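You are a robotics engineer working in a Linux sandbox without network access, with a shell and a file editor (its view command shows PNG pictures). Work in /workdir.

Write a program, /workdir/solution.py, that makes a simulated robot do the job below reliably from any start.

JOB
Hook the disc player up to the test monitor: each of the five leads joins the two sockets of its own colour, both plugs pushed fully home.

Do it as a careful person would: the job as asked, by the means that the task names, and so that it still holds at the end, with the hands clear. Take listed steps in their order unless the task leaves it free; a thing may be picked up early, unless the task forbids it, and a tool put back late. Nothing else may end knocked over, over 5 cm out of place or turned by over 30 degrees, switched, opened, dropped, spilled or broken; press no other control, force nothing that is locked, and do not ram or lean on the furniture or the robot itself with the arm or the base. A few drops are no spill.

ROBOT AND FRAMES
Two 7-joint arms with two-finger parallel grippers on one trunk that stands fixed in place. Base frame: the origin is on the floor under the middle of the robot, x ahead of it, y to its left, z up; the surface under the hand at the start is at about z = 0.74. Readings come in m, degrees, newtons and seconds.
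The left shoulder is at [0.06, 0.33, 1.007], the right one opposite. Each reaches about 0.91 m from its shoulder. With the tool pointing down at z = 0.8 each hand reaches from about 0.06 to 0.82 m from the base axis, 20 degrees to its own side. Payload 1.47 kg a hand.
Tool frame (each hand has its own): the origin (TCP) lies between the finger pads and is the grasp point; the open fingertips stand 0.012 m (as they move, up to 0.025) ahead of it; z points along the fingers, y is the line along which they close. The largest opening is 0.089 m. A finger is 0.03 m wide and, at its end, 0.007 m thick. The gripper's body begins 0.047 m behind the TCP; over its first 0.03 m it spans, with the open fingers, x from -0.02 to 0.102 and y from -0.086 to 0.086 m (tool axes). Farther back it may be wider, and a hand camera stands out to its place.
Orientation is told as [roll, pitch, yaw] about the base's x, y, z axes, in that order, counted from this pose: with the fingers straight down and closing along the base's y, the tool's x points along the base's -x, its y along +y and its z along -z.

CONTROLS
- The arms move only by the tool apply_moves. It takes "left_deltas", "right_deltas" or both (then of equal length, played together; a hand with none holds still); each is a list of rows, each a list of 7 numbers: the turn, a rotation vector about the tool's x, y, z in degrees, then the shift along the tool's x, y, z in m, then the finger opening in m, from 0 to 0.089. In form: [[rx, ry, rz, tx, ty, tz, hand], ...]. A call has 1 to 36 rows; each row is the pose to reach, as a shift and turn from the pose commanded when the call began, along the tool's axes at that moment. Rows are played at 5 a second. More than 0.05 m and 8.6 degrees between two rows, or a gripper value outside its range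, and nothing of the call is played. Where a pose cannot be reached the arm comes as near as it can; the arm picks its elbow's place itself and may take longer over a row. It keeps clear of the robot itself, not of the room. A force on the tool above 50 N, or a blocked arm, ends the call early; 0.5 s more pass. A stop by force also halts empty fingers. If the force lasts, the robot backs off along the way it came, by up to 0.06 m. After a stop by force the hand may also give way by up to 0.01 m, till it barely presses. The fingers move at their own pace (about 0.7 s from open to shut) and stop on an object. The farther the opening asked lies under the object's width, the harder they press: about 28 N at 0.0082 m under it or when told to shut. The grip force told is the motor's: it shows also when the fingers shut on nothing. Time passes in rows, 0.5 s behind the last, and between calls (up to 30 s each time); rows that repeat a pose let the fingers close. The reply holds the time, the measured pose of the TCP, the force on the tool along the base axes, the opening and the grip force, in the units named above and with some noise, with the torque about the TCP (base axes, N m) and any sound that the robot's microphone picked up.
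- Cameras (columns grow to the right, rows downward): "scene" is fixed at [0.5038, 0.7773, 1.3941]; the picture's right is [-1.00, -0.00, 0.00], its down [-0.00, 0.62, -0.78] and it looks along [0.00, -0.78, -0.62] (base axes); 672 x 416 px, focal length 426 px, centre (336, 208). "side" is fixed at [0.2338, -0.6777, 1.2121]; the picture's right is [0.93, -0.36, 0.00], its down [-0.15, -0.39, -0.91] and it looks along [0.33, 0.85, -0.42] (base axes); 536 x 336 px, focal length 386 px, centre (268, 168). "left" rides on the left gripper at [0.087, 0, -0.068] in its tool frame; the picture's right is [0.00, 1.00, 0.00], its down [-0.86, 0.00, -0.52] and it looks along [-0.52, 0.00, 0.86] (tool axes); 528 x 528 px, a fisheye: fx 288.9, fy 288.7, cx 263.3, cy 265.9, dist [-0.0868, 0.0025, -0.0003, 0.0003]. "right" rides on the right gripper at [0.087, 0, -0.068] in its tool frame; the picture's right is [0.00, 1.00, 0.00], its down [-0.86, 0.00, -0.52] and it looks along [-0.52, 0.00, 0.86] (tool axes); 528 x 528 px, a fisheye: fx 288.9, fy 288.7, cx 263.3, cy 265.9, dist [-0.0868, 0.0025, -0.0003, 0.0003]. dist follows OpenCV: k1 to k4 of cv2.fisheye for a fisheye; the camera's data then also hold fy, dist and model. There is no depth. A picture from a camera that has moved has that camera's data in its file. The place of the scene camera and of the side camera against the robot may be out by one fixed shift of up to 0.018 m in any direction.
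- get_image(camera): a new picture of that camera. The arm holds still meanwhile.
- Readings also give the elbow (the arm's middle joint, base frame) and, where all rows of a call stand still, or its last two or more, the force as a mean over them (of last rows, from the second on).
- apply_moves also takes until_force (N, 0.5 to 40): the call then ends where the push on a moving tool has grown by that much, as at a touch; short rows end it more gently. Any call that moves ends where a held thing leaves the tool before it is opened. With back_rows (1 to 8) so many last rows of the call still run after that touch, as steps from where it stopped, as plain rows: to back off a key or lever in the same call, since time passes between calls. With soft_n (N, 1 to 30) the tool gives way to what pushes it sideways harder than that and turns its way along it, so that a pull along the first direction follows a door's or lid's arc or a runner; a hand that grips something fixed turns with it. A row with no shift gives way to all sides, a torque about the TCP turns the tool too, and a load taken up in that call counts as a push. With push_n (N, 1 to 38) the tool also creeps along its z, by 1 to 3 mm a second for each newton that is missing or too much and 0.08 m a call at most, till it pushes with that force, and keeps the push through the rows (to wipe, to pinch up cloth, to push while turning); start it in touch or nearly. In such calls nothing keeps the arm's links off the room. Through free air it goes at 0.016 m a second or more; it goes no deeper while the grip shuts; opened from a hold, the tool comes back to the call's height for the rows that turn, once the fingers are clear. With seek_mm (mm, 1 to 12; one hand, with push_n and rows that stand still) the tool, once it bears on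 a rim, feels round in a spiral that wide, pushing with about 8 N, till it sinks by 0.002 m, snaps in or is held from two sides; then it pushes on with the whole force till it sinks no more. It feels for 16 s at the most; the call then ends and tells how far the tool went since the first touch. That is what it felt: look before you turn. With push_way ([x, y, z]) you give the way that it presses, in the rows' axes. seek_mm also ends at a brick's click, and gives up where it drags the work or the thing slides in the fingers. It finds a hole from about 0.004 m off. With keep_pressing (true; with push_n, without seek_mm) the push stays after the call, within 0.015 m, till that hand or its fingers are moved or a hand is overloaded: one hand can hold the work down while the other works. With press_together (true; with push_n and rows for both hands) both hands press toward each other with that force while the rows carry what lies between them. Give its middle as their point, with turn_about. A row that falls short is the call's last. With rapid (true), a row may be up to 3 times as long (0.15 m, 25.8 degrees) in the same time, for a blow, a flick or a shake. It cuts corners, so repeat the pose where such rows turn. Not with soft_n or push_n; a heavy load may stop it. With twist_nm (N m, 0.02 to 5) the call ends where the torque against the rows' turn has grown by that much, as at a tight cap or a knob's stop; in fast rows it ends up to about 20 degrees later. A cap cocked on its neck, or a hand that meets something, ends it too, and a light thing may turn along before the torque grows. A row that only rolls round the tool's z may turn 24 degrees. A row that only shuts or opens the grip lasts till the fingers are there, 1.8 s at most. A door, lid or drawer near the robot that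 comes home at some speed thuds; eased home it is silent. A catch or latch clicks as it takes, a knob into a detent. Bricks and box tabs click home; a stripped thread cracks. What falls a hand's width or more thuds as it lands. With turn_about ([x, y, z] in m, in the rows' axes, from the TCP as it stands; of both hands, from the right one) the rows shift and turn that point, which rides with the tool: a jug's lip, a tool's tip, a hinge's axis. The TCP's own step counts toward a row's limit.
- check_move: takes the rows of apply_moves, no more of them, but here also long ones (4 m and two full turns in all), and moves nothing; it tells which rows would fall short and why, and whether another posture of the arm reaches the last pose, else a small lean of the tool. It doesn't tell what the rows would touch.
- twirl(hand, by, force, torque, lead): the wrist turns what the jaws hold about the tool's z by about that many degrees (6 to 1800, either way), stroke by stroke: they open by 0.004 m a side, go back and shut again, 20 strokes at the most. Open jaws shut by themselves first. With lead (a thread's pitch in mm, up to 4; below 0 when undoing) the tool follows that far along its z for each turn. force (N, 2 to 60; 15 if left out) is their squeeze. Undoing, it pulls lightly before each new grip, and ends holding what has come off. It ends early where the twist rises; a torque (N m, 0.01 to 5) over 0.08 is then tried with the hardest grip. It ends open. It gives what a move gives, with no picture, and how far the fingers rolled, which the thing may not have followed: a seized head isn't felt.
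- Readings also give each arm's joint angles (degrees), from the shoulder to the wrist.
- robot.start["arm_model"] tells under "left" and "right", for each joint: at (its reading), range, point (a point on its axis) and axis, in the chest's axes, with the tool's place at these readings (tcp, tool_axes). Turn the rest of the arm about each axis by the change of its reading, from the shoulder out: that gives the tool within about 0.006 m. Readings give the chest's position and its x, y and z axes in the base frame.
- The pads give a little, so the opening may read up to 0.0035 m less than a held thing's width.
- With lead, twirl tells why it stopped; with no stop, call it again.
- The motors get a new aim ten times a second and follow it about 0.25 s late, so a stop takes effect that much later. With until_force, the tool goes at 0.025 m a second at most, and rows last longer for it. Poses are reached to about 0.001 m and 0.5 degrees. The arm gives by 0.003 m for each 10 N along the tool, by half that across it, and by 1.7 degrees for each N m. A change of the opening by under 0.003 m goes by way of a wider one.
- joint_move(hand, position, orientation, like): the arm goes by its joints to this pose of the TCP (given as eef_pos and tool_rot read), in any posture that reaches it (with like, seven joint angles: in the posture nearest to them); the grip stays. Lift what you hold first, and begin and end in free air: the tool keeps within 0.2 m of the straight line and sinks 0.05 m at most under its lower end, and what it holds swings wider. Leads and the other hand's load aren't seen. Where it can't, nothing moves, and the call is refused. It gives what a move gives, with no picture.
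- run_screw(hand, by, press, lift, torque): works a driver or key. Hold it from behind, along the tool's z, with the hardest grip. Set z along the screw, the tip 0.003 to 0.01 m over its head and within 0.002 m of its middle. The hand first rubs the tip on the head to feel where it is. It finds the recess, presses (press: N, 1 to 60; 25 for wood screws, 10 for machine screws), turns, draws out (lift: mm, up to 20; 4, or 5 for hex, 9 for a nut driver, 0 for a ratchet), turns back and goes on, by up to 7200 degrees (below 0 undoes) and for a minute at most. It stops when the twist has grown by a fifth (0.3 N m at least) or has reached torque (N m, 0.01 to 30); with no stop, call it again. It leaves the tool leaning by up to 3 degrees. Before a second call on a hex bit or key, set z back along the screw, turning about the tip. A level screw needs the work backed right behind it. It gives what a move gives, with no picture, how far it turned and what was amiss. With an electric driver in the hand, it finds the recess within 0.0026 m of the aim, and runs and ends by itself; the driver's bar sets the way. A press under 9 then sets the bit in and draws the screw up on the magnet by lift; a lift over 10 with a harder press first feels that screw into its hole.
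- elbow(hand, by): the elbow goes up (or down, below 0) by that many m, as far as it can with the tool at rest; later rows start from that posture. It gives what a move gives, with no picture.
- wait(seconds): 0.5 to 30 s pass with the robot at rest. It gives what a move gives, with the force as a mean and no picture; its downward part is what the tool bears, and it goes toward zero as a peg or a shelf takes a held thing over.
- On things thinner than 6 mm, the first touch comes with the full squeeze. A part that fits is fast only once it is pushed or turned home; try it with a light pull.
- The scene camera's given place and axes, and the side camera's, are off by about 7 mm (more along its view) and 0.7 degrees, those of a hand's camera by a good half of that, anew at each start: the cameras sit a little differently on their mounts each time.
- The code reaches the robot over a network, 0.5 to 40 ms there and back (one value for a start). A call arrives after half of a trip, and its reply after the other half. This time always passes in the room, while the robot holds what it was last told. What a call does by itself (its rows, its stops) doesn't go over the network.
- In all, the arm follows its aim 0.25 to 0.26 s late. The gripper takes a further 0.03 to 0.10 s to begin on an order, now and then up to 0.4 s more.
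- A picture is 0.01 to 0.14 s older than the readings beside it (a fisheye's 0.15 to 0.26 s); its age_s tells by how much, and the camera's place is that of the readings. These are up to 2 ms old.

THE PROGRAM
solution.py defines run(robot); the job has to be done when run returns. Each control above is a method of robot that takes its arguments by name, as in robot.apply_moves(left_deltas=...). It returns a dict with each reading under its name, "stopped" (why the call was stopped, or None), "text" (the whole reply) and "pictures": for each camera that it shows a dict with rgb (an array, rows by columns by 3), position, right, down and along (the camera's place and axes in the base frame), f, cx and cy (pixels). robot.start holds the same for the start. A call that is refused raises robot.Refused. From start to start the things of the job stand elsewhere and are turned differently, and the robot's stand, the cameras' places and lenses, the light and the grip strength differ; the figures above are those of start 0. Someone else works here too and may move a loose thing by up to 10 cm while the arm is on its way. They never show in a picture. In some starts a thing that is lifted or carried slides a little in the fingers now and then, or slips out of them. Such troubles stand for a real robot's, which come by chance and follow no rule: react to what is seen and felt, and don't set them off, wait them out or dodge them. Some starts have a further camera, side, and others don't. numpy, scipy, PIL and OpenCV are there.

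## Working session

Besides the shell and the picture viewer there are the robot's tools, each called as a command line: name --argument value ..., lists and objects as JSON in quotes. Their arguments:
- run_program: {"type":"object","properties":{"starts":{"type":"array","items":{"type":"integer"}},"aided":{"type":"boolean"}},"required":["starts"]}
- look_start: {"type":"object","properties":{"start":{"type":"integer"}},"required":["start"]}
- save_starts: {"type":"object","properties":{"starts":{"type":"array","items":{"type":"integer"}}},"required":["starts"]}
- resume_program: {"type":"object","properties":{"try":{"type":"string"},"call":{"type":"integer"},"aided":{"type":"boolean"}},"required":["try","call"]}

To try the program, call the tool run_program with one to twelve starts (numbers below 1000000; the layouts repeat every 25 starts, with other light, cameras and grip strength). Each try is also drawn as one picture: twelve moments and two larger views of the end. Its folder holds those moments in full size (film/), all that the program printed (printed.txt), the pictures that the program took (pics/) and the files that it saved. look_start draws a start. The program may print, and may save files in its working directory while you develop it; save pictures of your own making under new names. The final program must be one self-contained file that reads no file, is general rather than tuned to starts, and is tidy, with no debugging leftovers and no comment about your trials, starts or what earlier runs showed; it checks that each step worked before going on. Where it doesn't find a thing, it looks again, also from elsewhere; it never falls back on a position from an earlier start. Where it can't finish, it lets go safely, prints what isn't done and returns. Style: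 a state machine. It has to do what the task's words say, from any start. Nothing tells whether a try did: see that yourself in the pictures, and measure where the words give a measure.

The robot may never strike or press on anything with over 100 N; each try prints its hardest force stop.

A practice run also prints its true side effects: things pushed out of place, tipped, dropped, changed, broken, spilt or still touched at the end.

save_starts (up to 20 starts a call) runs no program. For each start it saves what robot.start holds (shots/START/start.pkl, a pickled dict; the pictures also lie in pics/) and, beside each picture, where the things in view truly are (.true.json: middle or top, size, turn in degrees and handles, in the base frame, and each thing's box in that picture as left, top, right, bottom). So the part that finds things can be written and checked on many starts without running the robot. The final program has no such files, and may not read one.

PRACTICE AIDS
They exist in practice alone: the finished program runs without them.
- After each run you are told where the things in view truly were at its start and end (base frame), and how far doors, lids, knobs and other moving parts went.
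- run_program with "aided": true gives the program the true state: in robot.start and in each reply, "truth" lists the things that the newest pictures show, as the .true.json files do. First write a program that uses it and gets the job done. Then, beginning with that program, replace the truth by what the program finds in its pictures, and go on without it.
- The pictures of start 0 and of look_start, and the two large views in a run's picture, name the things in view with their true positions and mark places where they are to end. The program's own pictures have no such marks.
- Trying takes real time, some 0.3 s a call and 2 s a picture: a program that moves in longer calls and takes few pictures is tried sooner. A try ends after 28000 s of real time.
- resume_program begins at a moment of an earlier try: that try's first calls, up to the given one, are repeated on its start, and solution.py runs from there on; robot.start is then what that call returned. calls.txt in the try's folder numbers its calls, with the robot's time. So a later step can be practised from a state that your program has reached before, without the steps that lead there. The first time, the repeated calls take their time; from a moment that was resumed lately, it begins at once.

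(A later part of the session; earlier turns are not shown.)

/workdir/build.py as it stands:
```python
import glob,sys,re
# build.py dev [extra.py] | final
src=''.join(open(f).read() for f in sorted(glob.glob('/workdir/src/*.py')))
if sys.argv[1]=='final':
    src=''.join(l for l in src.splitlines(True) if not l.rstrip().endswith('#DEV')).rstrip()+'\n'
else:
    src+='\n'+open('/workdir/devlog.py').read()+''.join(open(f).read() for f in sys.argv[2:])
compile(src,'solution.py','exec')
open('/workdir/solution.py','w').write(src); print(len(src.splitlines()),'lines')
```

run_program --starts '[145,143,134,136]' --aided true

```text
start 145: the program ran to its end; ended at 28 s after 23 calls; force stops 0; side effects: none; picture: runs/021_start145/film.png
truly, at the start (base frame, m): red phono lead middle [0.505, -0.015, 0.744]; red plug middle [0.474, 0.228, 0.746], turned 150.0 degrees; red plug middle [0.566, -0.256, 0.746], turned -172.0 degrees; white phono lead middle [0.444, 0.031, 0.743]; white plug middle [0.452, 0.282, 0.746], turned 13.0 degrees; white plug middle [0.44, -0.22, 0.746], turned 9.0 degrees; green phono lead middle [0.514, 0.039, 0.744]; green plug middle [0.553, 0.286, 0.746], turned 6.0 degrees; green plug middle [0.477, -0.209, 0.746], turned 173.0 degrees; orange phono lead middle [0.533, 0.083, 0.743]; orange plug middle [0.495, 0.328, 0.746], turned 121.0 degrees; orange plug middle [0.569, -0.163, 0.746], turned 30.0 degrees; blue phono lead middle [0.656, -0.007, 0.743]; blue plug middle [0.626, 0.243, 0.746], turned 18.0 degrees; blue plug middle [0.691, -0.256, 0.746], turned 27.0 degrees; test monitor middle [0.782, -0.05, 0.844], turned -93.0 degrees
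truly, at the end (base frame, m): red phono lead middle [0.505, -0.015, 0.744]; red plug middle [0.474, 0.228, 0.746], turned 150.0 degrees; red plug middle [0.566, -0.256, 0.746], turned -172.0 degrees; white phono lead middle [0.444, 0.031, 0.743]; white plug middle [0.452, 0.282, 0.746], turned 13.0 degrees; white plug middle [0.44, -0.22, 0.746], turned 9.0 degrees; green phono lead middle [0.514, 0.039, 0.744]; green plug middle [0.553, 0.286, 0.746], turned 6.0 degrees; green plug middle [0.477, -0.209, 0.746], turned 173.0 degrees; orange phono lead middle [0.533, 0.083, 0.743]; orange plug middle [0.495, 0.328, 0.746], turned 121.0 degrees; orange plug middle [0.569, -0.163, 0.746], turned 30.0 degrees; blue phono lead middle [0.656, -0.007, 0.743]; blue plug middle [0.626, 0.243, 0.746], turned 18.0 degrees; blue plug middle [0.691, -0.256, 0.746], turned 27.0 degrees; blue damper middle [0.503, 0.476, 0.753], turned -90.0 degrees
sim 27.8 real 62 {'READY_ARMS': 1, 'FIND_UNITS': 1, 'CALIBRATE': 1, 'PLAN': 1}

start 143: the program ran to its end; ended at 29 s after 23 calls; force stops 0; side effects: none; picture: runs/021_start143/film.png
truly, at the start (base frame, m): red phono lead middle [0.436, 0.01, 0.743]; red plug middle [0.437, 0.262, 0.746], turned 12.0 degrees; red plug middle [0.44, -0.241, 0.746], turned 29.0 degrees; white phono lead middle [0.475, 0.151, 0.743]; white plug middle [0.504, 0.401, 0.746], turned 13.0 degrees; white plug middle [0.458, -0.1, 0.746], turned 6.0 degrees; green phono lead middle [0.536, 0.164, 0.743]; green plug middle [0.545, 0.415, 0.746], turned 16.0 degrees; green plug middle [0.533, -0.087, 0.746], turned 11.0 degrees; orange phono lead middle [0.645, 0.062, 0.743]; orange plug middle [0.604, 0.31, 0.746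], turned 31.0 degrees; orange plug middle [0.69, -0.184, 0.746], turned 24.0 degrees; blue phono lead middle [0.626, 0.077, 0.744]; blue plug middle [0.671, 0.325, 0.746], turned -10.0 degrees; blue plug middle [0.61, -0.174, 0.746], turned 171.0 degrees; blue damper middle [0.503, 0.526, 0.753], turned -90.0 degrees
truly, at the end (base frame, m): red phono lead middle [0.436, 0.01, 0.743]; red plug middle [0.437, 0.262, 0.746], turned 12.0 degrees; red plug middle [0.44, -0.241, 0.746], turned 29.0 degrees; white phono lead middle [0.475, 0.151, 0.743]; white plug middle [0.504, 0.401, 0.746], turned 13.0 degrees; white plug middle [0.458, -0.1, 0.746], turned 6.0 degrees; green phono lead middle [0.536, 0.164, 0.743]; green plug middle [0.545, 0.415, 0.746], turned 16.0 degrees; green plug middle [0.533, -0.087, 0.746], turned 11.0 degrees; orange phono lead middle [0.645, 0.062, 0.743]; orange plug middle [0.604, 0.31, 0.746], turned 31.0 degrees; orange plug middle [0.69, -0.184, 0.746], turned 24.0 degrees; blue phono lead middle [0.626, 0.077, 0.744]; blue plug middle [0.671, 0.325, 0.746], turned -10.0 degrees; blue plug middle [0.61, -0.174, 0.746], turned 171.0 degrees; blue damper middle [0.503, 0.526, 0.753], turned -90.0 degrees
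sim 29.4 real 60 {'READY_ARMS': 1, 'FIND_UNITS': 1, 'CALIBRATE': 1, 'PLAN': 1}

start 134: the program ran to its end; ended at 28 s after 23 calls; force stops 0; side effects: none; picture: runs/021_start134/film.png
truly, at the start (base frame, m): red phono lead middle [0.436, 0.029, 0.743]; red plug middle [0.473, 0.278, 0.746], turned 3.0 degrees; red plug middle [0.405, -0.22, 0.746], turned 7.0 degrees; white phono lead middle [0.479, -0.051, 0.743]; white plug middle [0.522, 0.197, 0.746], turned 10.0 degrees; white plug middle [0.442, -0.3, 0.746], turned 5.0 degrees; green phono lead middle [0.651, -0.033, 0.743]; green plug middle [0.65, 0.219, 0.746], turned 18.0 degrees; green plug middle [0.657, -0.284, 0.746], turned 13.0 degrees; orange phono lead middle [0.562, 0.017, 0.744]; orange plug middle [0.607, 0.261, 0.746], turned 0.0 degrees; orange plug middle [0.559, -0.233, 0.746], turned 9.0 degrees; blue phono lead middle [0.589, 0.061, 0.743]; blue plug middle [0.561, 0.31, 0.746], turned 17.0 degrees; blue plug middle [0.622, -0.188, 0.746], turned 21.0 degrees
truly, at the end (base frame, m): red phono lead middle [0.436, 0.029, 0.743]; red plug middle [0.473, 0.278, 0.746], turned 3.0 degrees; red plug middle [0.405, -0.22, 0.746], turned 7.0 degrees; white phono lead middle [0.479, -0.051, 0.743]; white plug middle [0.522, 0.197, 0.746], turned 10.0 degrees; white plug middle [0.442, -0.3, 0.746], turned 5.0 degrees; green phono lead middle [0.651, -0.033, 0.743]; green plug middle [0.65, 0.219, 0.746], turned 18.0 degrees; green plug middle [0.657, -0.284, 0.746], turned 13.0 degrees; orange phono lead middle [0.562, 0.017, 0.744]; orange plug middle [0.607, 0.261, 0.746], turned 0.0 degrees; orange plug middle [0.559, -0.233, 0.746], turned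 9.0 degrees; blue phono lead middle [0.589, 0.061, 0.743]; blue plug middle [0.561, 0.31, 0.746], turned 17.0 degrees; blue plug middle [0.622, -0.188, 0.746], turned 21.0 degrees; blue damper middle [0.503, 0.426, 0.753], turned -90.0 degrees
sim 27.7 real 60 {'READY_ARMS': 1, 'FIND_UNITS': 1, 'CALIBRATE': 1, 'PLAN': 1}

start 136: the program ran to its end; ended at 27 s after 22 calls; force stops 0; side effects: none; picture: runs/021_start136/film.png
truly, at the start (base frame, m): red phono lead middle [0.594, 0.099, 0.743]; red plug middle [0.653, 0.338, 0.746], turned 8.0 degrees; red plug middle [0.558, -0.146, 0.746], turned 14.0 degrees; white phono lead middle [0.599, 0.11, 0.745]; white plug middle [0.608, 0.356, 0.746], turned 168.0 degrees; white plug middle [0.609, -0.138, 0.746], turned -1.0 degrees; green phono lead middle [0.503, 0.177, 0.743]; green plug middle [0.536, 0.426, 0.746], turned 10.0 degrees; green plug middle [0.474, -0.073, 0.746], turned 6.0 degrees; orange phono lead middle [0.611, 0.081, 0.745]; orange plug middle [0.579, 0.326, 0.746], turned -2.0 degrees; orange plug middle [0.677, -0.16, 0.746], turned -171.0 degrees; blue phono lead middle [0.66, 0.178, 0.743]; blue plug middle [0.673, 0.429, 0.746], turned 0.0 degrees; blue plug middle [0.627, -0.069, 0.747], turned 83.0 degrees
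truly, at the end (base frame, m): red phono lead middle [0.594, 0.099, 0.743]; red plug middle [0.653, 0.338, 0.746], turned 8.0 degrees; red plug middle [0.558, -0.146, 0.746], turned 14.0 degrees; white phono lead middle [0.599, 0.11, 0.745]; white plug middle [0.608, 0.356, 0.746], turned 168.0 degrees; white plug middle [0.609, -0.138, 0.746], turned -1.0 degrees; green phono lead middle [0.503, 0.177, 0.743]; green plug middle [0.536, 0.426, 0.746], turned 10.0 degrees; green plug middle [0.474, -0.073, 0.746], turned 6.0 degrees; orange phono lead middle [0.611, 0.081, 0.745]; orange plug middle [0.579, 0.326, 0.746], turned -2.0 degrees; orange plug middle [0.677, -0.16, 0.746], turned -171.0 degrees; blue phono lead middle [0.66, 0.178, 0.743]; blue plug middle [0.673, 0.429, 0.746], turned 0.0 degrees; blue plug middle [0.627, -0.069, 0.747], turned 83.0 degrees; blue damper middle [0.503, 0.576, 0.753], turned -90.0 degrees
sim 27.1 real 57 {'READY_ARMS': 1, 'FIND_UNITS': 1, 'CALIBRATE': 1, 'PLAN': 1}
```

```bash
cd /workdir; for d in runs/021_*; do echo $d; grep -E "joint|VIEW|reach" $d/log.txt | sed -E "s/\{.*\}//; s/real [0-9]+//" | cut -c1-130; done
```

```text
runs/021_start134
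   #1 t=3.9 joint  l n0 [0.4398, 0.3007, 1.0808] [-0.2, 0.1, 0.0] F[1.0, 0.1, 0.1] w0.0888 
   #2 t=8.2 joint  r n0 [0.4397, -0.3003, 1.0797] [0.0, -0.1, 0.0] F[-0.5, -0.2, -1.0] w0.0890 
   #4 VIEW 0 left  [-79, 57, 107, 128, -73, 69, -124] 1.18
   #5 VIEW 1 right  [-46, 41, 92, 115, -65, 64, -109] 1.23
   #7 VIEW 2 left  [-62, 52, 104, 114, -51, 85, -125] 1.2
   #8 VIEW 3 right  [-42, 46, 92, 104, -46, 82, -121] 1.22
   #10 VIEW 4 left  [-39, 46, 76, 114, -72, 79, -106] 1.2
   #11 VIEW 5 right  [-17, 47, 65, 99, -67, 81, -104] 1.19
   #13 VIEW 6 left  [-58, 53, 82, 126, -89, 53, -106] 1.18
   #14 VIEW 7 right  [-36, 47, 71, 116, -83, 51, -101] 1.19
   #16 VIEW 8 left  [-45, 58, 76, 103, -61, 71, -91] 1.15
   #17 VIEW 9 right  [-27, 57, 68, 92, -55, 71, -88] 1.15
   #19 VIEW 10 left  [-41, 64, 76, 99, -66, 74, -129] 1.12
   #20 VIEW 11 right  [-24, 63, 70, 87, -61, 73, -126] 1.12
   #22 VIEW 12 left  [-73, 54, 106, 109, -50, 91, -138] 1.19
   #23 VIEW 13 right  [-60, 46, 100, 106, -45, 86, -131] 1.22
runs/021_start136
   #1 t=3.9 joint  l n0 [0.4403, 0.3002, 1.0803] [0.0, -0.3, 0.2] F[0.1, 0.1, 0.4] w0.0885 
   #2 t=7.6 joint  r n0 [0.4403, -0.3, 1.0807] [0.1, -0.1, 0.0] F[0.2, -0.8, -0.2] w0.0889 
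   #4 VIEW 0 left  [-79, 58, 107, 128, -73, 70, -124] 1.17
   #6 VIEW 1 left  [-82, 59, 108, 116, -55, 90, -141] 1.17
   #7 VIEW 2 right  [-5, 50, 78, 82, -48, 87, -109] 1.19
   #9 VIEW 3 left  [-67, 52, 85, 122, -82, 77, -118] 1.19
   #10 VIEW 4 right  [16, 58, 56, 70, -64, 92, -101] 1.14
   #12 VIEW 5 left  [-83, 64, 87, 130, -93, 54, -126] 1.13
   #13 VIEW 6 right  [-3, 52, 62, 96, -78, 60, -93] 1.17
   #15 VIEW 7 left  [-64, 64, 81, 103, -66, 76, -106] 1.13
   #16 VIEW 8 right  [0, 62, 62, 73, -54, 75, -78] 1.12
   #18 VIEW 9 left  [-60, 69, 82, 102, -71, 78, -142] 1.1
   #19 VIEW 10 right  [5, 69, 64, 64, -59, 78, -119] 1.09
   #21 VIEW 11 left  [-89, 59, 107, 106, -55, 96, -156] 1.17
   #22 VIEW 12 right  [-28, 44, 88, 92, -45, 86, -118] 1.21
runs/021_start143
   #1 t=6.4 joint  l n0 [0.4398, 0.2997, 1.08] [-0.1, -0.1, 0.0] F[0.2, -0.5, 0.0] w0.0888 
   #2 t=9.9 joint  r n0 [0.4397, -0.3003, 1.0802] [0.1, 0.0, -0.1] F[0.8, -0.9, 0.1] w0.0888 
   #4 VIEW 0 left  [-79, 58, 107, 128, -74, 69, -123] 1.17
   #5 VIEW 1 right  [-46, 41, 92, 115, -66, 64, -109] 1.23
   #7 VIEW 2 left  [-80, 58, 110, 119, -53, 89, -136] 1.18
   #8 VIEW 3 right  [-30, 45, 89, 101, -46, 82, -113] 1.22
   #10 VIEW 4 left  [-63, 48, 85, 124, -79, 76, -113] 1.2
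   #11 VIEW 5 right  [-4, 49, 63, 93, -65, 85, -99] 1.18
   #13 VIEW 6 left  [-79, 60, 87, 132, -92, 54, -120] 1.15
   #14 VIEW 7 right  [-22, 46, 68, 112, -80, 54, -94] 1.2
   #16 VIEW 8 left  [-62, 61, 81, 108, -64, 74, -101] 1.14
   #17 VIEW 9 right  [-18, 56, 66, 91, -54, 70, -81] 1.15
   #19 VIEW 10 left  [-58, 67, 81, 105, -69, 76, -137] 1.12
   #20 VIEW 11 right  [-14, 64, 68, 85, -60, 74, -119] 1.12
   #22 VIEW 12 left  [-87, 58, 110, 111, -53, 94, -150] 1.18
   #23 VIEW 13 right  [-42, 44, 95, 101, -45, 86, -121] 1.22
runs/021_start145
   #1 t=4.1 joint  l n0 [0.4399, 0.3005, 1.0802] [-0.1, 0.0, 0.1] F[-0.6, 0.5, -0.1] w0.0886 
   #2 t=8.4 joint  r n0 [0.4405, -0.3005, 1.0806] [0.1, -0.2, 0.0] F[-0.3, 0.0, 0.8] w0.0885 
   #4 VIEW 0 left  [-79, 58, 106, 129, -73, 69, -124] 1.18
   #5 VIEW 1 right  [-46, 41, 92, 116, -65, 64, -109] 1.23
   #7 VIEW 2 left  [-68, 54, 105, 115, -52, 87, -129] 1.19
   #8 VIEW 3 right  [-34, 45, 90, 102, -46, 82, -116] 1.22
   #10 VIEW 4 left  [-47, 48, 80, 117, -75, 78, -109] 1.2
   #11 VIEW 5 right  [-10, 48, 64, 97, -66, 83, -100] 1.19
   #13 VIEW 6 left  [-66, 56, 84, 128, -90, 53, -112] 1.17
   #14 VIEW 7 right  [-28, 46, 69, 113, -80, 53, -97] 1.2
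   #16 VIEW 8 left  [-51, 60, 78, 104, -62, 73, -95] 1.14
   #17 VIEW 9 right  [-21, 56, 67, 91, -54, 70, -84] 1.15
   #19 VIEW 10 left  [-46, 66, 78, 99, -67, 75, -133] 1.12
   #20 VIEW 11 right  [-18, 63, 68, 86, -60, 73, -121] 1.12
   #22 VIEW 12 left  [-79, 56, 107, 110, -52, 92, -143] 1.18
   #23 VIEW 13 right  [-53, 45, 98, 105, -45, 86, -127] 1.22
```

```bash
cd /workdir; python3 build.py dev
```

```text
1763 lines
```

run_program --starts '[127,128,129,131,133,137,139,141,142,146,147,148]' --aided true

```text
start 127: the program ran to its end; ended at 511 s after 298 calls; force stops 0; side effects: none; picture: runs/022_start127/film.png
truly, at the start (base frame, m): red phono lead middle [0.46, -0.065, 0.743]; red plug middle [0.414, 0.183, 0.746], turned 24.0 degrees; red plug middle [0.476, -0.315, 0.746], turned 25.0 degrees; white phono lead middle [0.486, 0.022, 0.743]; white plug middle [0.469, 0.273, 0.746], turned 166.0 degrees; white plug middle [0.503, -0.229, 0.746], turned 4.0 degrees; green phono lead middle [0.517, 0.007, 0.743]; green plug middle [0.509, 0.248, 0.746], turned 146.0 degrees; green plug middle [0.537, -0.233, 0.746], turned 156.0 degrees; orange phono lead middle [0.495, -0.039, 0.745]; orange plug middle [0.535, 0.202, 0.746], turned 147.0 degrees; orange plug middle [0.514, -0.288, 0.746], turned 2.0 degrees; blue phono lead middle [0.631, 0.044, 0.743]; blue plug middle [0.611, 0.295, 0.746], turned 16.0 degrees; blue plug middle [0.657, -0.206, 0.746], turned 25.0 degrees
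truly, at the end (base frame, m): red phono lead middle [0.582, -0.046, 0.759]; red plug middle [0.67, 0.132, 0.772], turned -109.0 degrees; red plug middle [0.695, -0.214, 0.772], turned -68.0 degrees; white phono lead middle [0.553, 0.008, 0.753]; white plug middle [0.673, 0.099, 0.772], turned 109.0 degrees; white plug middle [0.69, -0.082, 0.772], turned 91.0 degrees; green phono lead middle [0.571, 0.042, 0.753]; green plug middle [0.665, 0.197, 0.772], turned -104.0 degrees; green plug middle [0.691, -0.115, 0.772], turned 14.0 degrees; orange phono lead middle [0.561, -0.032, 0.754]; orange plug middle [0.676, 0.066, 0.772], turned 162.0 degrees; orange plug middle [0.692, -0.148, 0.772], turned 92.0 degrees; blue phono lead middle [0.583, -0.01, 0.752]; blue plug middle [0.668, 0.164, 0.772], turned 136.0 degrees; blue plug middle [0.693, -0.181, 0.772], turned -57.0 degrees; blue damper middle [0.503, 0.376, 0.753], turned -90.0 degrees
All five leads are home at both ends.
sim 510.8 real 1099 {'READY_ARMS': 1, 'FIND_UNITS': 1, 'CALIBRATE': 1, 'PLAN': 11, 'TAKE_PLUG': 10, 'CARRY': 10, 'INSERT': 10, 'RELEASE': 10, 'CHECK': 1}

start 128: the program ran to its end; ended at 582 s after 332 calls; force stops 0; side effects: none; picture: runs/022_start128/film.png
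truly, at the start (base frame, m): red phono lead middle [0.474, 0.015, 0.743]; red plug middle [0.432, 0.262, 0.746], turned 19.0 degrees; red plug middle [0.522, -0.231, 0.746], turned 24.0 degrees; white phono lead middle [0.493, 0.001, 0.744]; white plug middle [0.506, 0.253, 0.746], turned 176.0 degrees; white plug middle [0.471, -0.249, 0.746], turned -4.0 degrees; green phono lead middle [0.54, 0.134, 0.743]; green plug middle [0.542, 0.386, 0.746], turned 17.0 degrees; green plug middle [0.543, -0.117, 0.746], turned 13.0 degrees; orange phono lead middle [0.683, 0.203, 0.743]; orange plug middle [0.752, 0.445, 0.746], turned -80.0 degrees; orange plug middle [0.616, -0.038, 0.747], turned 75.0 degrees; blue phono lead middle [0.652, 0.003, 0.743]; blue plug middle [0.622, 0.253, 0.746], turned 16.0 degrees; blue plug middle [0.686, -0.246, 0.746], turned 24.0 degrees; blue damper middle [0.503, 0.476, 0.753], turned -90.0 degrees
truly, at the end (base frame, m): red phono lead middle [0.582, 0.09, 0.76]; red plug middle [0.679, 0.261, 0.772], turned 161.0 degrees; red plug middle [0.68, -0.092, 0.772], turned -76.0 degrees; white phono lead middle [0.556, 0.137, 0.753]; white plug middle [0.677, 0.228, 0.772], turned 98.0 degrees; white plug middle [0.69, 0.04, 0.772], turned 85.0 degrees; green phono lead middle [0.578, 0.174, 0.753]; green plug middle [0.682, 0.327, 0.772], turned -145.0 degrees; green plug middle [0.687, 0.007, 0.772], turned 83.0 degrees; orange phono lead middle [0.556, 0.095, 0.754]; orange plug middle [0.676, 0.195, 0.772], turned -94.0 degrees; orange plug middle [0.685, -0.026, 0.772], turned -48.0 degrees; blue phono lead middle [0.586, 0.122, 0.752]; blue plug middle [0.68, 0.294, 0.772], turned 99.0 degrees; blue plug middle [0.683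, -0.059, 0.772], turned -30.0 degrees; blue damper middle [0.503, 0.476, 0.753], turned -90.0 degrees
All five leads are home at both ends.
sim 582.2 real 1317 {'READY_ARMS': 1, 'FIND_UNITS': 1, 'CALIBRATE': 1, 'PLAN': 12, 'TAKE_PLUG': 11, 'CARRY': 10, 'INSERT': 10, 'RELEASE': 10, 'LAY_DOWN': 2, 'TIP_UNIT': 1, 'CHECK': 1}

start 129: the program ran to its end; ended at 507 s after 301 calls; force stops 0; side effects: none; picture: runs/022_start129/film.png
truly, at the start (base frame, m): red phono lead middle [0.416, -0.136, 0.743]; red plug middle [0.365, 0.11, 0.746], turned 23.0 degrees; red plug middle [0.473, -0.381, 0.746], turned 27.0 degrees; white phono lead middle [0.616, -0.114, 0.744]; white plug middle [0.664, 0.132, 0.746], turned -12.0 degrees; white plug middle [0.589, -0.364, 0.746], turned 172.0 degrees; green phono lead middle [0.558, 0.055, 0.743]; green plug middle [0.569, 0.307, 0.746], turned 15.0 degrees; green plug middle [0.553, -0.196, 0.746], turned 11.0 degrees; orange phono lead middle [0.589, 0.012, 0.743]; orange plug middle [0.6, 0.263, 0.746], turned 7.0 degrees; orange plug middle [0.583, -0.24, 0.746], turned 14.0 degrees; blue phono lead middle [0.626, -0.025, 0.743]; blue plug middle [0.639, 0.224, 0.746], turned 6.0 degrees; blue plug middle [0.619, -0.275, 0.746], turned 13.0 degrees
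truly, at the end (base frame, m): red phono lead middle [0.576, -0.015, 0.76]; red plug middle [0.687, 0.148, 0.772], turned 178.0 degrees; red plug middle [0.668, -0.196, 0.772], turned -26.0 degrees; white phono lead middle [0.611, -0.019, 0.753]; white plug middle [0.687, 0.115, 0.772], turned 89.0 degrees; white plug middle [0.683, -0.065, 0.772], turned -106.0 degrees; green phono lead middle [0.573, 0.066, 0.757]; green plug middle [0.688, 0.214, 0.772], turned 90.0 degrees; green plug middle [0.679, -0.098, 0.772], turned -78.0 degrees; orange phono lead middle [0.559, 0.0, 0.754]; orange plug middle [0.687, 0.082, 0.772], turned -170.0 degrees; orange plug middle [0.676, -0.131, 0.772], turned 83.0 degrees; blue phono lead middle [0.595, 0.023, 0.753]; blue plug middle [0.688, 0.181, 0.772], turned 165.0 degrees; blue plug middle [0.672, -0.164, 0.772], turned -42.0 degrees; blue damper middle [0.503, 0.376, 0.753], turned -90.0 degrees
All five leads are home at both ends.
sim 507.3 real 1077 {'READY_ARMS': 1, 'FIND_UNITS': 1, 'CALIBRATE': 1, 'PLAN': 11, 'TAKE_PLUG': 10, 'CARRY': 10, 'INSERT': 10, 'RELEASE': 10, 'CHECK': 1}

start 131: the program ran to its end; ended at 523 s after 297 calls; force stops 0; side effects: none; picture: runs/022_start131/film.png
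truly, at the start (base frame, m): red phono lead middle [0.48, -0.077, 0.743]; red plug middle [0.457, 0.174, 0.746], turned 17.0 degrees; red plug middle [0.508, -0.327, 0.746], turned 21.0 degrees; white phono lead middle [0.438, -0.11, 0.743]; white plug middle [0.419, 0.141, 0.746], turned 24.0 degrees; white plug middle [0.461, -0.36, 0.746], turned 19.0 degrees; green phono lead middle [0.641, -0.129, 0.746]; green plug middle [0.622, 0.122, 0.746], turned -178.0 degrees; green plug middle [0.643, -0.381, 0.746], turned -2.0 degrees; orange phono lead middle [0.634, -0.021, 0.743]; orange plug middle [0.67, 0.228, 0.746], turned -4.0 degrees; orange plug middle [0.608, -0.272, 0.746], turned -33.0 degrees; blue phono lead middle [0.617, -0.028, 0.744]; blue plug middle [0.63, 0.216, 0.746], turned 140.0 degrees; blue plug middle [0.638, -0.275, 0.746], turned 177.0 degrees; blue damper middle [0.503, 0.376, 0.753], turned -90.0 degrees
truly, at the end (base frame, m): red phono lead middle [0.585, -0.041, 0.76]; red plug middle [0.689, 0.125, 0.772], turned -162.0 degrees; red plug middle [0.691, -0.208, 0.772], turned -64.0 degrees; white phono lead middle [0.56, 0.011, 0.754]; white plug middle [0.691, 0.092, 0.772], turned -158.0 degrees; white plug middle [0.689, -0.077, 0.772], turned 6.0 degrees; green phono lead middle [0.579, 0.026, 0.756]; green plug middle [0.685, 0.191, 0.772], turned 62.0 degrees; green plug middle [0.69, -0.109, 0.772], turned 91.0 degrees; orange phono lead middle [0.604, -0.021, 0.753]; orange plug middle [0.694, 0.059, 0.772], turned -87.0 degrees; orange plug middle [0.69, -0.143, 0.772], turned 91.0 degrees; blue phono lead middle [0.592, 0.001, 0.752]; blue plug middle [0.687, 0.158, 0.772], turned 41.0 degrees; blue plug middle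 [0.69, -0.175, 0.772], turned 48.0 degrees; blue damper middle [0.503, 0.376, 0.753], turned -90.0 degrees
All five leads are home at both ends.
sim 523.1 real 1111 {'READY_ARMS': 1, 'FIND_UNITS': 1, 'CALIBRATE': 1, 'PLAN': 11, 'TAKE_PLUG': 10, 'CARRY': 10, 'INSERT': 10, 'RELEASE': 10, 'CHECK': 1}

start 133: the program ran to its end; ended at 513 s after 296 calls; force stops 0; side effects: none; picture: runs/022_start133/film.png
truly, at the start (base frame, m): red phono lead middle [0.479, -0.035, 0.744]; red plug middle [0.474, 0.21, 0.746], turned 77.0 degrees; red plug middle [0.538, -0.278, 0.746], turned 11.0 degrees; white phono lead middle [0.46, 0.106, 0.743]; white plug middle [0.422, 0.35, 0.746], turned 34.0 degrees; white plug middle [0.472, -0.134, 0.746], turned 88.0 degrees; green phono lead middle [0.541, 0.118, 0.743]; green plug middle [0.525, 0.369, 0.746], turned 21.0 degrees; green plug middle [0.562, -0.133, 0.746], turned 17.0 degrees; orange phono lead middle [0.597, 0.132, 0.743]; orange plug middle [0.595, 0.383, 0.746], turned 11.0 degrees; orange plug middle [0.604, -0.12, 0.746], turned 19.0 degrees; blue phono lead middle [0.659, 0.139, 0.743]; blue plug middle [0.674, 0.39, 0.746], turned 8.0 degrees; blue plug middle [0.648, -0.112, 0.746], turned 17.0 degrees; blue damper middle [0.503, 0.476, 0.753], turned -90.0 degrees
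truly, at the end (base frame, m): red phono lead middle [0.599, 0.066, 0.759]; red plug middle [0.702, 0.24, 0.772], turned 138.0 degrees; red plug middle [0.694, -0.106, 0.772], turned 63.0 degrees; white phono lead middle [0.57, 0.138, 0.755]; white plug middle [0.702, 0.207, 0.772], turned -90.0 degrees; white plug middle [0.69, 0.026, 0.772], turned 91.0 degrees; green phono lead middle [0.588, 0.154, 0.755]; green plug middle [0.702, 0.306, 0.772], turned 91.0 degrees; green plug middle [0.691, -0.007, 0.772], turned 90.0 degrees; orange phono lead middle [0.576, 0.087, 0.753]; orange plug middle [0.702, 0.174, 0.772], turned 116.0 degrees; orange plug middle [0.692, -0.04, 0.772], turned 91.0 degrees; blue phono lead middle [0.6, 0.104, 0.753]; blue plug middle [0.702, 0.273, 0.772], turned 131.0 degrees; blue plug middle [0.693, -0.073, 0.772], turned 91.0 degrees; blue damper middle [0.503, 0.476, 0.753], turned -90.0 degrees
All five leads are home at both ends.
sim 513.4 real 1155 {'READY_ARMS': 1, 'FIND_UNITS': 1, 'CALIBRATE': 1, 'PLAN': 11, 'TAKE_PLUG': 10, 'CARRY': 10, 'INSERT': 10, 'RELEASE': 10, 'CHECK': 1}

start 137: the program ran to its end; ended at 523 s after 298 calls; force stops 0; side effects: none; picture: runs/022_start137/film.png
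truly, at the start (base frame, m): red phono lead middle [0.456, -0.031, 0.743]; red plug middle [0.488, 0.219, 0.746], turned 4.0 degrees; red plug middle [0.428, -0.281, 0.746], turned 8.0 degrees; white phono lead middle [0.544, -0.035, 0.743]; white plug middle [0.553, 0.216, 0.746], turned 13.0 degrees; white plug middle [0.54, -0.287, 0.746], turned 9.0 degrees; green phono lead middle [0.594, -0.018, 0.743]; green plug middle [0.592, 0.233, 0.746], turned 20.0 degrees; green plug middle [0.59, -0.269, 0.746], turned 8.0 degrees; orange phono lead middle [0.623, 0.059, 0.743]; orange plug middle [0.625, 0.31, 0.746], turned 13.0 degrees; orange plug middle [0.624, -0.192, 0.746], turned 21.0 degrees; blue phono lead middle [0.694, -0.02, 0.743]; blue plug middle [0.678, 0.231, 0.746], turned 15.0 degrees; blue plug middle [0.716, -0.271, 0.746], turned 24.0 degrees; test monitor middle [0.805, -0.087, 0.844], turned -89.0 degrees
truly, at the end (base frame, m): red phono lead middle [0.614, 0.016, 0.76]; red plug middle [0.73, 0.181, 0.772], turned -142.0 degrees; red plug middle [0.707, -0.155, 0.772], turned -22.0 degrees; white phono lead middle [0.59, 0.07, 0.754]; white plug middle [0.732, 0.148, 0.772], turned 28.0 degrees; white plug middle [0.705, -0.023, 0.772], turned 90.0 degrees; green phono lead middle [0.603, 0.096, 0.754]; green plug middle [0.726, 0.247, 0.772], turned 133.0 degrees; green plug middle [0.706, -0.056, 0.772], turned 89.0 degrees; orange phono lead middle [0.608, 0.037, 0.754]; orange plug middle [0.735, 0.115, 0.772], turned 95.0 degrees; orange plug middle [0.706, -0.089, 0.772], turned 91.0 degrees; blue phono lead middle [0.616, 0.051, 0.752]; blue plug middle [0.728, 0.214, 0.772], turned 109.0 degrees; blue plug middle [0.707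, -0.122, 0.772], turned 4.0 degrees; blue damper middle [0.553, 0.426, 0.753], turned -90.0 degrees
All five leads are home at both ends.
sim 523.4 real 1104 {'READY_ARMS': 1, 'FIND_UNITS': 1, 'CALIBRATE': 1, 'PLAN': 11, 'TAKE_PLUG': 10, 'CARRY': 10, 'INSERT': 10, 'RELEASE': 10, 'CHECK': 1}

start 139: the program ran to its end; ended at 725 s after 388 calls; force stops 0; side effects: none; picture: runs/022_start139/film.png
truly, at the start (base frame, m): red phono lead middle [0.493, 0.011, 0.743]; red plug middle [0.445, 0.255, 0.746], turned 21.0 degrees; red plug middle [0.548, -0.233, 0.746], turned 33.0 degrees; white phono lead middle [0.503, 0.0, 0.744]; white plug middle [0.507, 0.248, 0.746], turned -164.0 degrees; white plug middle [0.489, -0.25, 0.746], turned 10.0 degrees; green phono lead middle [0.582, 0.014, 0.743]; green plug middle [0.55, 0.26, 0.746], turned 19.0 degrees; green plug middle [0.636, -0.23, 0.746], turned 27.0 degrees; orange phono lead middle [0.577, 0.138, 0.744]; orange plug middle [0.567, 0.388, 0.746], turned 15.0 degrees; orange plug middle [0.571, -0.11, 0.747], turned 82.0 degrees; blue phono lead middle [0.611, 0.136, 0.743]; blue plug middle [0.595, 0.384, 0.746], turned 17.0 degrees; blue plug middle [0.667, -0.108, 0.746], turned 61.0 degrees; test monitor middle [0.766, -0.035, 0.844], turned -93.0 degrees
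truly, at the end (base frame, m): red phono lead middle [0.563, 0.076, 0.76]; red plug middle [0.667, 0.241, 0.772], turned 125.0 degrees; red plug middle [0.666, -0.096, 0.772], turned -33.0 degrees; white phono lead middle [0.541, 0.128, 0.754]; white plug middle [0.669, 0.208, 0.772], turned -48.0 degrees; white plug middle [0.672, 0.036, 0.772], turned -92.0 degrees; green phono lead middle [0.592, 0.136, 0.758]; green plug middle [0.664, 0.307, 0.772], turned -87.0 degrees; green plug middle [0.671, 0.003, 0.772], turned 93.0 degrees; orange phono lead middle [0.572, 0.122, 0.754]; orange plug middle [0.67, 0.175, 0.772], turned -88.0 degrees; orange plug middle [0.669, -0.03, 0.772], turned -18.0 degrees; blue phono lead middle [0.573, 0.118, 0.754]; blue plug middle [0.665, 0.274, 0.772], turned 140.0 degrees; blue plug middle [0.668, -0.063, 0.772], turned 40.0 degrees; blue damper middle [0.503, 0.476, 0.753], turned -90.0 degrees
All five leads are home at both ends.
sim 724.6 real 1682 {'READY_ARMS': 1, 'FIND_UNITS': 1, 'CALIBRATE': 1, 'PLAN': 15, 'TAKE_CABLE': 1, 'LAY_DOWN': 4, 'TAKE_PLUG': 13, 'CARRY': 12, 'INSERT': 12, 'RELEASE': 10, 'CHECK': 1}

start 141: the program ran to its end; ended at 532 s after 301 calls; force stops 0; side effects: none; picture: runs/022_start141/film.png
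truly, at the start (base frame, m): red phono lead middle [0.422, -0.021, 0.743]; red plug middle [0.442, 0.229, 0.746], turned 7.0 degrees; red plug middle [0.407, -0.272, 0.746], turned 11.0 degrees; white phono lead middle [0.476, 0.075, 0.743]; white plug middle [0.462, 0.326, 0.746], turned 18.0 degrees; white plug middle [0.496, -0.176, 0.746], turned 14.0 degrees; green phono lead middle [0.588, -0.021, 0.743]; green plug middle [0.571, 0.23, 0.746], turned 89.0 degrees; green plug middle [0.61, -0.272, 0.746], turned 15.0 degrees; orange phono lead middle [0.561, 0.052, 0.743]; orange plug middle [0.594, 0.302, 0.746], turned 0.0 degrees; orange plug middle [0.533, -0.198, 0.746], turned 10.0 degrees; blue phono lead middle [0.637, 0.072, 0.743]; blue plug middle [0.64, 0.324, 0.746], turned 11.0 degrees; blue plug middle [0.639, -0.179, 0.746], turned 20.0 degrees; blue damper middle [0.503, 0.426, 0.753], turned -90.0 degrees
truly, at the end (base frame, m): red phono lead middle [0.556, 0.034, 0.759]; red plug middle [0.66, 0.195, 0.772], turned 132.0 degrees; red plug middle [0.66, -0.143, 0.772], turned 45.0 degrees; white phono lead middle [0.54, 0.082, 0.755]; white plug middle [0.659, 0.162, 0.772], turned 177.0 degrees; white plug middle [0.68, -0.012, 0.772], turned 80.0 degrees; green phono lead middle [0.569, 0.094, 0.758]; green plug middle [0.661, 0.261, 0.772], turned 78.0 degrees; green plug middle [0.675, -0.045, 0.772], turned -123.0 degrees; orange phono lead middle [0.564, 0.02, 0.752]; orange plug middle [0.658, 0.129, 0.772], turned -130.0 degrees; orange plug middle [0.67, -0.078, 0.772], turned 82.0 degrees; blue phono lead middle [0.57, 0.07, 0.751]; blue plug middle [0.661, 0.228, 0.772], turned -92.0 degrees; blue plug middle [0.665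, -0.11, 0.772], turned -96.0 degrees; blue damper middle [0.503, 0.426, 0.753], turned -90.0 degrees
All five leads are home at both ends.
sim 531.7 real 1175 {'READY_ARMS': 1, 'FIND_UNITS': 1, 'CALIBRATE': 1, 'PLAN': 11, 'TAKE_PLUG': 10, 'CARRY': 10, 'INSERT': 10, 'RELEASE': 10, 'CHECK': 1}

start 142: the program ran to its end; ended at 516 s after 298 calls; force stops 0; side effects: none; picture: runs/022_start142/film.png
truly, at the start (base frame, m): red phono lead middle [0.426, 0.037, 0.744]; red plug middle [0.414, 0.288, 0.746], turned -178.0 degrees; red plug middle [0.438, -0.215, 0.746], turned 3.0 degrees; white phono lead middle [0.437, -0.029, 0.743]; white plug middle [0.361, 0.21, 0.746], turned -161.0 degrees; white plug middle [0.475, -0.274, 0.746], turned 3.0 degrees; green phono lead middle [0.518, 0.033, 0.743]; green plug middle [0.497, 0.283, 0.746], turned 22.0 degrees; green plug middle [0.544, -0.218, 0.746], turned 18.0 degrees; orange phono lead middle [0.631, -0.018, 0.743]; orange plug middle [0.607, 0.229, 0.746], turned 10.0 degrees; orange plug middle [0.675, -0.265, 0.746], turned 102.0 degrees; blue phono lead middle [0.607, 0.055, 0.744]; blue plug middle [0.641, 0.303, 0.746], turned -1.0 degrees; blue plug middle [0.615, -0.193, 0.746], turned 151.0 degrees
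truly, at the end (base frame, m): red phono lead middle [0.596, 0.019, 0.759]; red plug middle [0.682, 0.193, 0.772], turned -92.0 degrees; red plug middle [0.702, -0.156, 0.772], turned -90.0 degrees; white phono lead middle [0.563, 0.079, 0.756]; white plug middle [0.681, 0.161, 0.772], turned 168.0 degrees; white plug middle [0.702, -0.024, 0.772], turned 88.0 degrees; green phono lead middle [0.596, 0.109, 0.754]; green plug middle [0.685, 0.259, 0.772], turned -116.0 degrees; green plug middle [0.702, -0.057, 0.772], turned 89.0 degrees; orange phono lead middle [0.568, 0.032, 0.752]; orange plug middle [0.68, 0.128, 0.772], turned -124.0 degrees; orange plug middle [0.701, -0.09, 0.772], turned -31.0 degrees; blue phono lead middle [0.596, 0.052, 0.755]; blue plug middle [0.684, 0.226, 0.772], turned 88.0 degrees; blue plug middle [0.702, -0.123, 0.772], turned 89.0 degrees; blue damper middle [0.503, 0.426, 0.753], turned -90.0 degrees
All five leads are home at both ends.
sim 516.4 real 1155 {'READY_ARMS': 1, 'FIND_UNITS': 1, 'CALIBRATE': 1, 'PLAN': 11, 'TAKE_PLUG': 10, 'CARRY': 10, 'INSERT': 10, 'RELEASE': 10, 'CHECK': 1}

start 146: the program ran to its end; ended at 667 s after 359 calls; force stops 0; side effects: none; picture: runs/022_start146/film.png
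truly, at the start (base frame, m): red phono lead middle [0.464, -0.058, 0.743]; red plug middle [0.413, 0.188, 0.746], turned 21.0 degrees; red plug middle [0.52, -0.304, 0.746], turned 14.0 degrees; white phono lead middle [0.497, 0.047, 0.744]; white plug middle [0.516, 0.297, 0.746], turned -1.0 degrees; white plug middle [0.431, -0.189, 0.746], turned 57.0 degrees; green phono lead middle [0.639, -0.02, 0.743]; green plug middle [0.671, 0.226, 0.746], turned 4.0 degrees; green plug middle [0.624, -0.269, 0.746], turned 10.0 degrees; orange phono lead middle [0.601, 0.061, 0.743]; orange plug middle [0.605, 0.312, 0.746], turned 7.0 degrees; orange plug middle [0.602, -0.191, 0.746], turned 12.0 degrees; blue phono lead middle [0.682, -0.053, 0.744]; blue plug middle [0.624, 0.193, 0.746], turned 85.0 degrees; blue plug middle [0.73, -0.3, 0.746], turned 11.0 degrees; blue damper middle [0.503, 0.426, 0.753], turned -90.0 degrees
truly, at the end (base frame, m): red phono lead middle [0.585, 0.016, 0.76]; red plug middle [0.685, 0.185, 0.772], turned 152.0 degrees; red plug middle [0.692, -0.157, 0.772], turned -92.0 degrees; white phono lead middle [0.563, 0.073, 0.755]; white plug middle [0.687, 0.152, 0.772], turned -151.0 degrees; white plug middle [0.699, -0.025, 0.772], turned 86.0 degrees; green phono lead middle [0.58, 0.094, 0.755]; green plug middle [0.681, 0.251, 0.772], turned -87.0 degrees; green plug middle [0.697, -0.058, 0.772], turned -55.0 degrees; orange phono lead middle [0.569, 0.03, 0.752]; orange plug middle [0.689, 0.119, 0.772], turned -113.0 degrees; orange plug middle [0.696, -0.091, 0.772], turned -62.0 degrees; blue phono lead middle [0.587, 0.049, 0.755]; blue plug middle [0.683, 0.218, 0.772], turned 94.0 degrees; blue plug middle [0.694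, -0.124, 0.772], turned 86.0 degrees; blue damper middle [0.503, 0.426, 0.753], turned -90.0 degrees
All five leads are home at both ends.
sim 667.1 real 1467 {'READY_ARMS': 1, 'FIND_UNITS': 1, 'CALIBRATE': 1, 'PLAN': 14, 'TAKE_PLUG': 12, 'CARRY': 11, 'INSERT': 11, 'RELEASE': 10, 'LAY_DOWN': 3, 'TAKE_CABLE': 1, 'CHECK': 1}

start 147: the program ran to its end; ended at 516 s after 297 calls; force stops 0; side effects: none; picture: runs/022_start147/film.png
truly, at the start (base frame, m): red phono lead middle [0.466, 0.097, 0.744]; red plug middle [0.456, 0.347, 0.746], turned 42.0 degrees; red plug middle [0.48, -0.153, 0.746], turned 49.0 degrees; white phono lead middle [0.476, 0.045, 0.743]; white plug middle [0.509, 0.294, 0.746], turned 1.0 degrees; white plug middle [0.446, -0.205, 0.746], turned 3.0 degrees; green phono lead middle [0.578, -0.004, 0.743]; green plug middle [0.659, 0.228, 0.747], turned 78.0 degrees; green plug middle [0.53, -0.248, 0.746], turned -5.0 degrees; orange phono lead middle [0.617, 0.001, 0.744]; orange plug middle [0.599, 0.251, 0.746], turned 5.0 degrees; orange plug middle [0.645, -0.249, 0.746], turned 49.0 degrees; blue phono lead middle [0.64, 0.128, 0.743]; blue plug middle [0.613, 0.377, 0.746], turned 13.0 degrees; blue plug middle [0.67, -0.121, 0.746], turned 35.0 degrees
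truly, at the end (base frame, m): red phono lead middle [0.592, 0.075, 0.758]; red plug middle [0.689, 0.249, 0.772], turned 97.0 degrees; red plug middle [0.69, -0.104, 0.772], turned -62.0 degrees; white phono lead middle [0.563, 0.126, 0.754]; white plug middle [0.69, 0.216, 0.772], turned 92.0 degrees; white plug middle [0.694, 0.027, 0.772], turned 87.0 degrees; green phono lead middle [0.585, 0.142, 0.754]; green plug middle [0.687, 0.315, 0.772], turned -132.0 degrees; green plug middle [0.693, -0.006, 0.772], turned 86.0 degrees; orange phono lead middle [0.581, 0.068, 0.752]; orange plug middle [0.691, 0.183, 0.772], turned 92.0 degrees; orange plug middle [0.692, -0.039, 0.772], turned 79.0 degrees; blue phono lead middle [0.595, 0.112, 0.752]; blue plug middle [0.688, 0.282, 0.772], turned -88.0 degrees; blue plug middle [0.691, -0.071, 0.772], turned -92.0 degrees; blue damper middle [0.503, 0.476, 0.753], turned -90.0 degrees
All five leads are home at both ends.
sim 516.2 real 1140 {'READY_ARMS': 1, 'FIND_UNITS': 1, 'CALIBRATE': 1, 'PLAN': 11, 'TAKE_PLUG': 10, 'CARRY': 10, 'INSERT': 10, 'RELEASE': 10, 'CHECK': 1}

start 148: the program ran to its end; ended at 530 s after 303 calls; force stops 0; side effects: none; picture: runs/022_start148/film.png
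truly, at the start (base frame, m): red phono lead middle [0.411, -0.115, 0.743]; red plug middle [0.382, 0.135, 0.746], turned 18.0 degrees; red plug middle [0.445, -0.364, 0.746], turned 22.0 degrees; white phono lead middle [0.472, 0.017, 0.743]; white plug middle [0.436, 0.266, 0.746], turned 28.0 degrees; white plug middle [0.514, -0.231, 0.746], turned 24.0 degrees; green phono lead middle [0.594, -0.069, 0.744]; green plug middle [0.619, 0.177, 0.746], turned 74.0 degrees; green plug middle [0.577, -0.318, 0.746], turned 4.0 degrees; orange phono lead middle [0.593, 0.028, 0.743]; orange plug middle [0.581, 0.277, 0.746], turned 9.0 degrees; orange plug middle [0.604, -0.221, 0.746], turned 153.0 degrees; blue phono lead middle [0.637, 0.005, 0.743]; blue plug middle [0.638, 0.257, 0.746], turned 8.0 degrees; blue plug middle [0.641, -0.246, 0.746], turned 15.0 degrees; blue damper middle [0.503, 0.376, 0.753], turned -90.0 degrees
truly, at the end (base frame, m): red phono lead middle [0.578, -0.04, 0.76]; red plug middle [0.678, 0.13, 0.772], turned -78.0 degrees; red plug middle [0.693, -0.202, 0.772], turned 42.0 degrees; white phono lead middle [0.559, 0.012, 0.756]; white plug middle [0.683, 0.098, 0.772], turned 109.0 degrees; white plug middle [0.697, -0.07, 0.772], turned -72.0 degrees; green phono lead middle [0.572, 0.025, 0.753]; green plug middle [0.666, 0.195, 0.772], turned -80.0 degrees; green plug middle [0.696, -0.103, 0.772], turned -91.0 degrees; orange phono lead middle [0.575, -0.007, 0.754]; orange plug middle [0.689, 0.066, 0.772], turned 148.0 degrees; orange plug middle [0.695, -0.136, 0.772], turned 88.0 degrees; blue phono lead middle [0.579, -0.003, 0.751]; blue plug middle [0.671, 0.163, 0.772], turned -80.0 degrees; blue plug middle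 [0.694, -0.169, 0.772], turned -55.0 degrees; blue damper middle [0.503, 0.376, 0.753], turned -90.0 degrees
All five leads are home at both ends.
sim 530.3 real 1116 {'READY_ARMS': 1, 'FIND_UNITS': 1, 'CALIBRATE': 1, 'PLAN': 11, 'TAKE_PLUG': 10, 'CARRY': 10, 'INSERT': 10, 'RELEASE': 10, 'CHECK': 1}
```

```bash
cd /workdir; cp -r src src_v6; for s in 127 128 129 131 133 137 139 141 142 146 147 148; do python3 lg.py 022_start$s | sed 's/ CHECK.*//' | grep -E "<|RESEAT|LAY|miss|STOP|\(thud|\([a-z]" | sed "s/^/$s: /" | cut -c1-230; done; python3 t27.py 022_ | head -3; grep -c "out of reach" runs/022*/log.txt | grep -v ":0"
```

```text
127: #21 v13 white l 0.471 0.278 0.747 90 0.000 -0.000 (25,046,) L-0.4F8 v15 d-0 d-2 !STOP(#42) <NOTE sought [11.3921  0.3598 -0.4271] #42 v15> d11 seat -0.57/0.96
128: #48 v18 orange r 0.601 -0.028 0.747 -114 0.000 0.000 TO 0.392 -0.322 -114 (25,046,) L2.9F10 LAY_DOWN TIP_UNIT <NOTE lifted [ 0.58 -1.25 -8.47] #68 v20> LAY_DOWN
139: #21 v13 blue r 0.642 -0.009 0.744 -85 0.000 0.000 CABLE TO 0.530 0.075 -85 LAY_DOWN
139: #37 v16 blue r 0.578 -0.016 0.747 -48 0.000 0.000 (25,046,) L3.6F11 v18 d2 d2 <NOTE sought [ 2.1461 -1.3718  4.7008] #57 v18> d2 <BACK OUT insert+17 #59 v18> LAY_DOWN
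139: #92 v25 orange l 0.568 0.388 0.747 90 0.000 -0.000 (25,046,) L-0.5F6 v27 d-0 d-0 <NOTE sought [ 1.023  -0.1166  6.1304] #113 v27> d1 <BACK OUT insert+17 #115 v27> LAY_DOWN
139: #285 v59 green l 0.546 0.220 0.747 48 0.000 0.000 COVERED TO 0.562 0.311 91 (25,046,) L3.8F14 LAY_DOWN
141: #186 v43 blue l 0.636 0.305 0.747 66 0.000 -0.000 (25,046,) L-0.2F4 v45 d-4 d-3 !STOP(#207) <NOTE sought [4.9081 0.2717 1.4554] #207 v45> d5 seat -0.75/0.96
146: #50 v18 blue l 0.626 0.189 0.747 108 0.000 0.000 TO 0.386 0.457 108 (25,046,) L3.8F11 LAY_DOWN
146: #66 v21 green l 0.658 0.176 0.745 66 0.000 0.000 CABLE TO 0.634 0.171 89 LAY_DOWN
146: #190 v44 green r 0.620 -0.165 0.747 -78 0.000 0.000 (25,046,) L-0.7F5 v46 d-3 d-2 <NOTE sought [-1.961  -0.9325  4.5771] #211 v46> d-2 <BACK OUT insert+17 #213 v46> LAY_DOWN
148: #130 v33 green l 0.625 0.185 0.747 60 0.000 -0.000 (25,046,) L2.3F7 v35 d-2 d-2 !STOP(#151) <NOTE sought [ 6.0065  1.0996 -0.1234] #151 v35> d6 seat -0.5/0.98
148: #188 v43 white l 0.436 0.269 0.747 96 0.000 -0.000 (25,046,) L0.2F3 v45 d-1 d0 !STOP(#209) <NOTE sought [10.1855  2.6472 -0.6395] #209 v45> d10 seat -0.07/0.96
123 mean x,y,z,tilt,h,tries,zmid [-5.53  0.11 -0.01 90.11  0.23  1.12 -0.19] sd [1.41 0.74 0.74 0.76 0.54 0.42 0.85] miss 14 seek 7
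left [-5.58  0.14 -0.01 90.05  0.23  1.18 -0.21]
right [-5.48  0.08 -0.02 90.17  0.23  1.07 -0.17]
```

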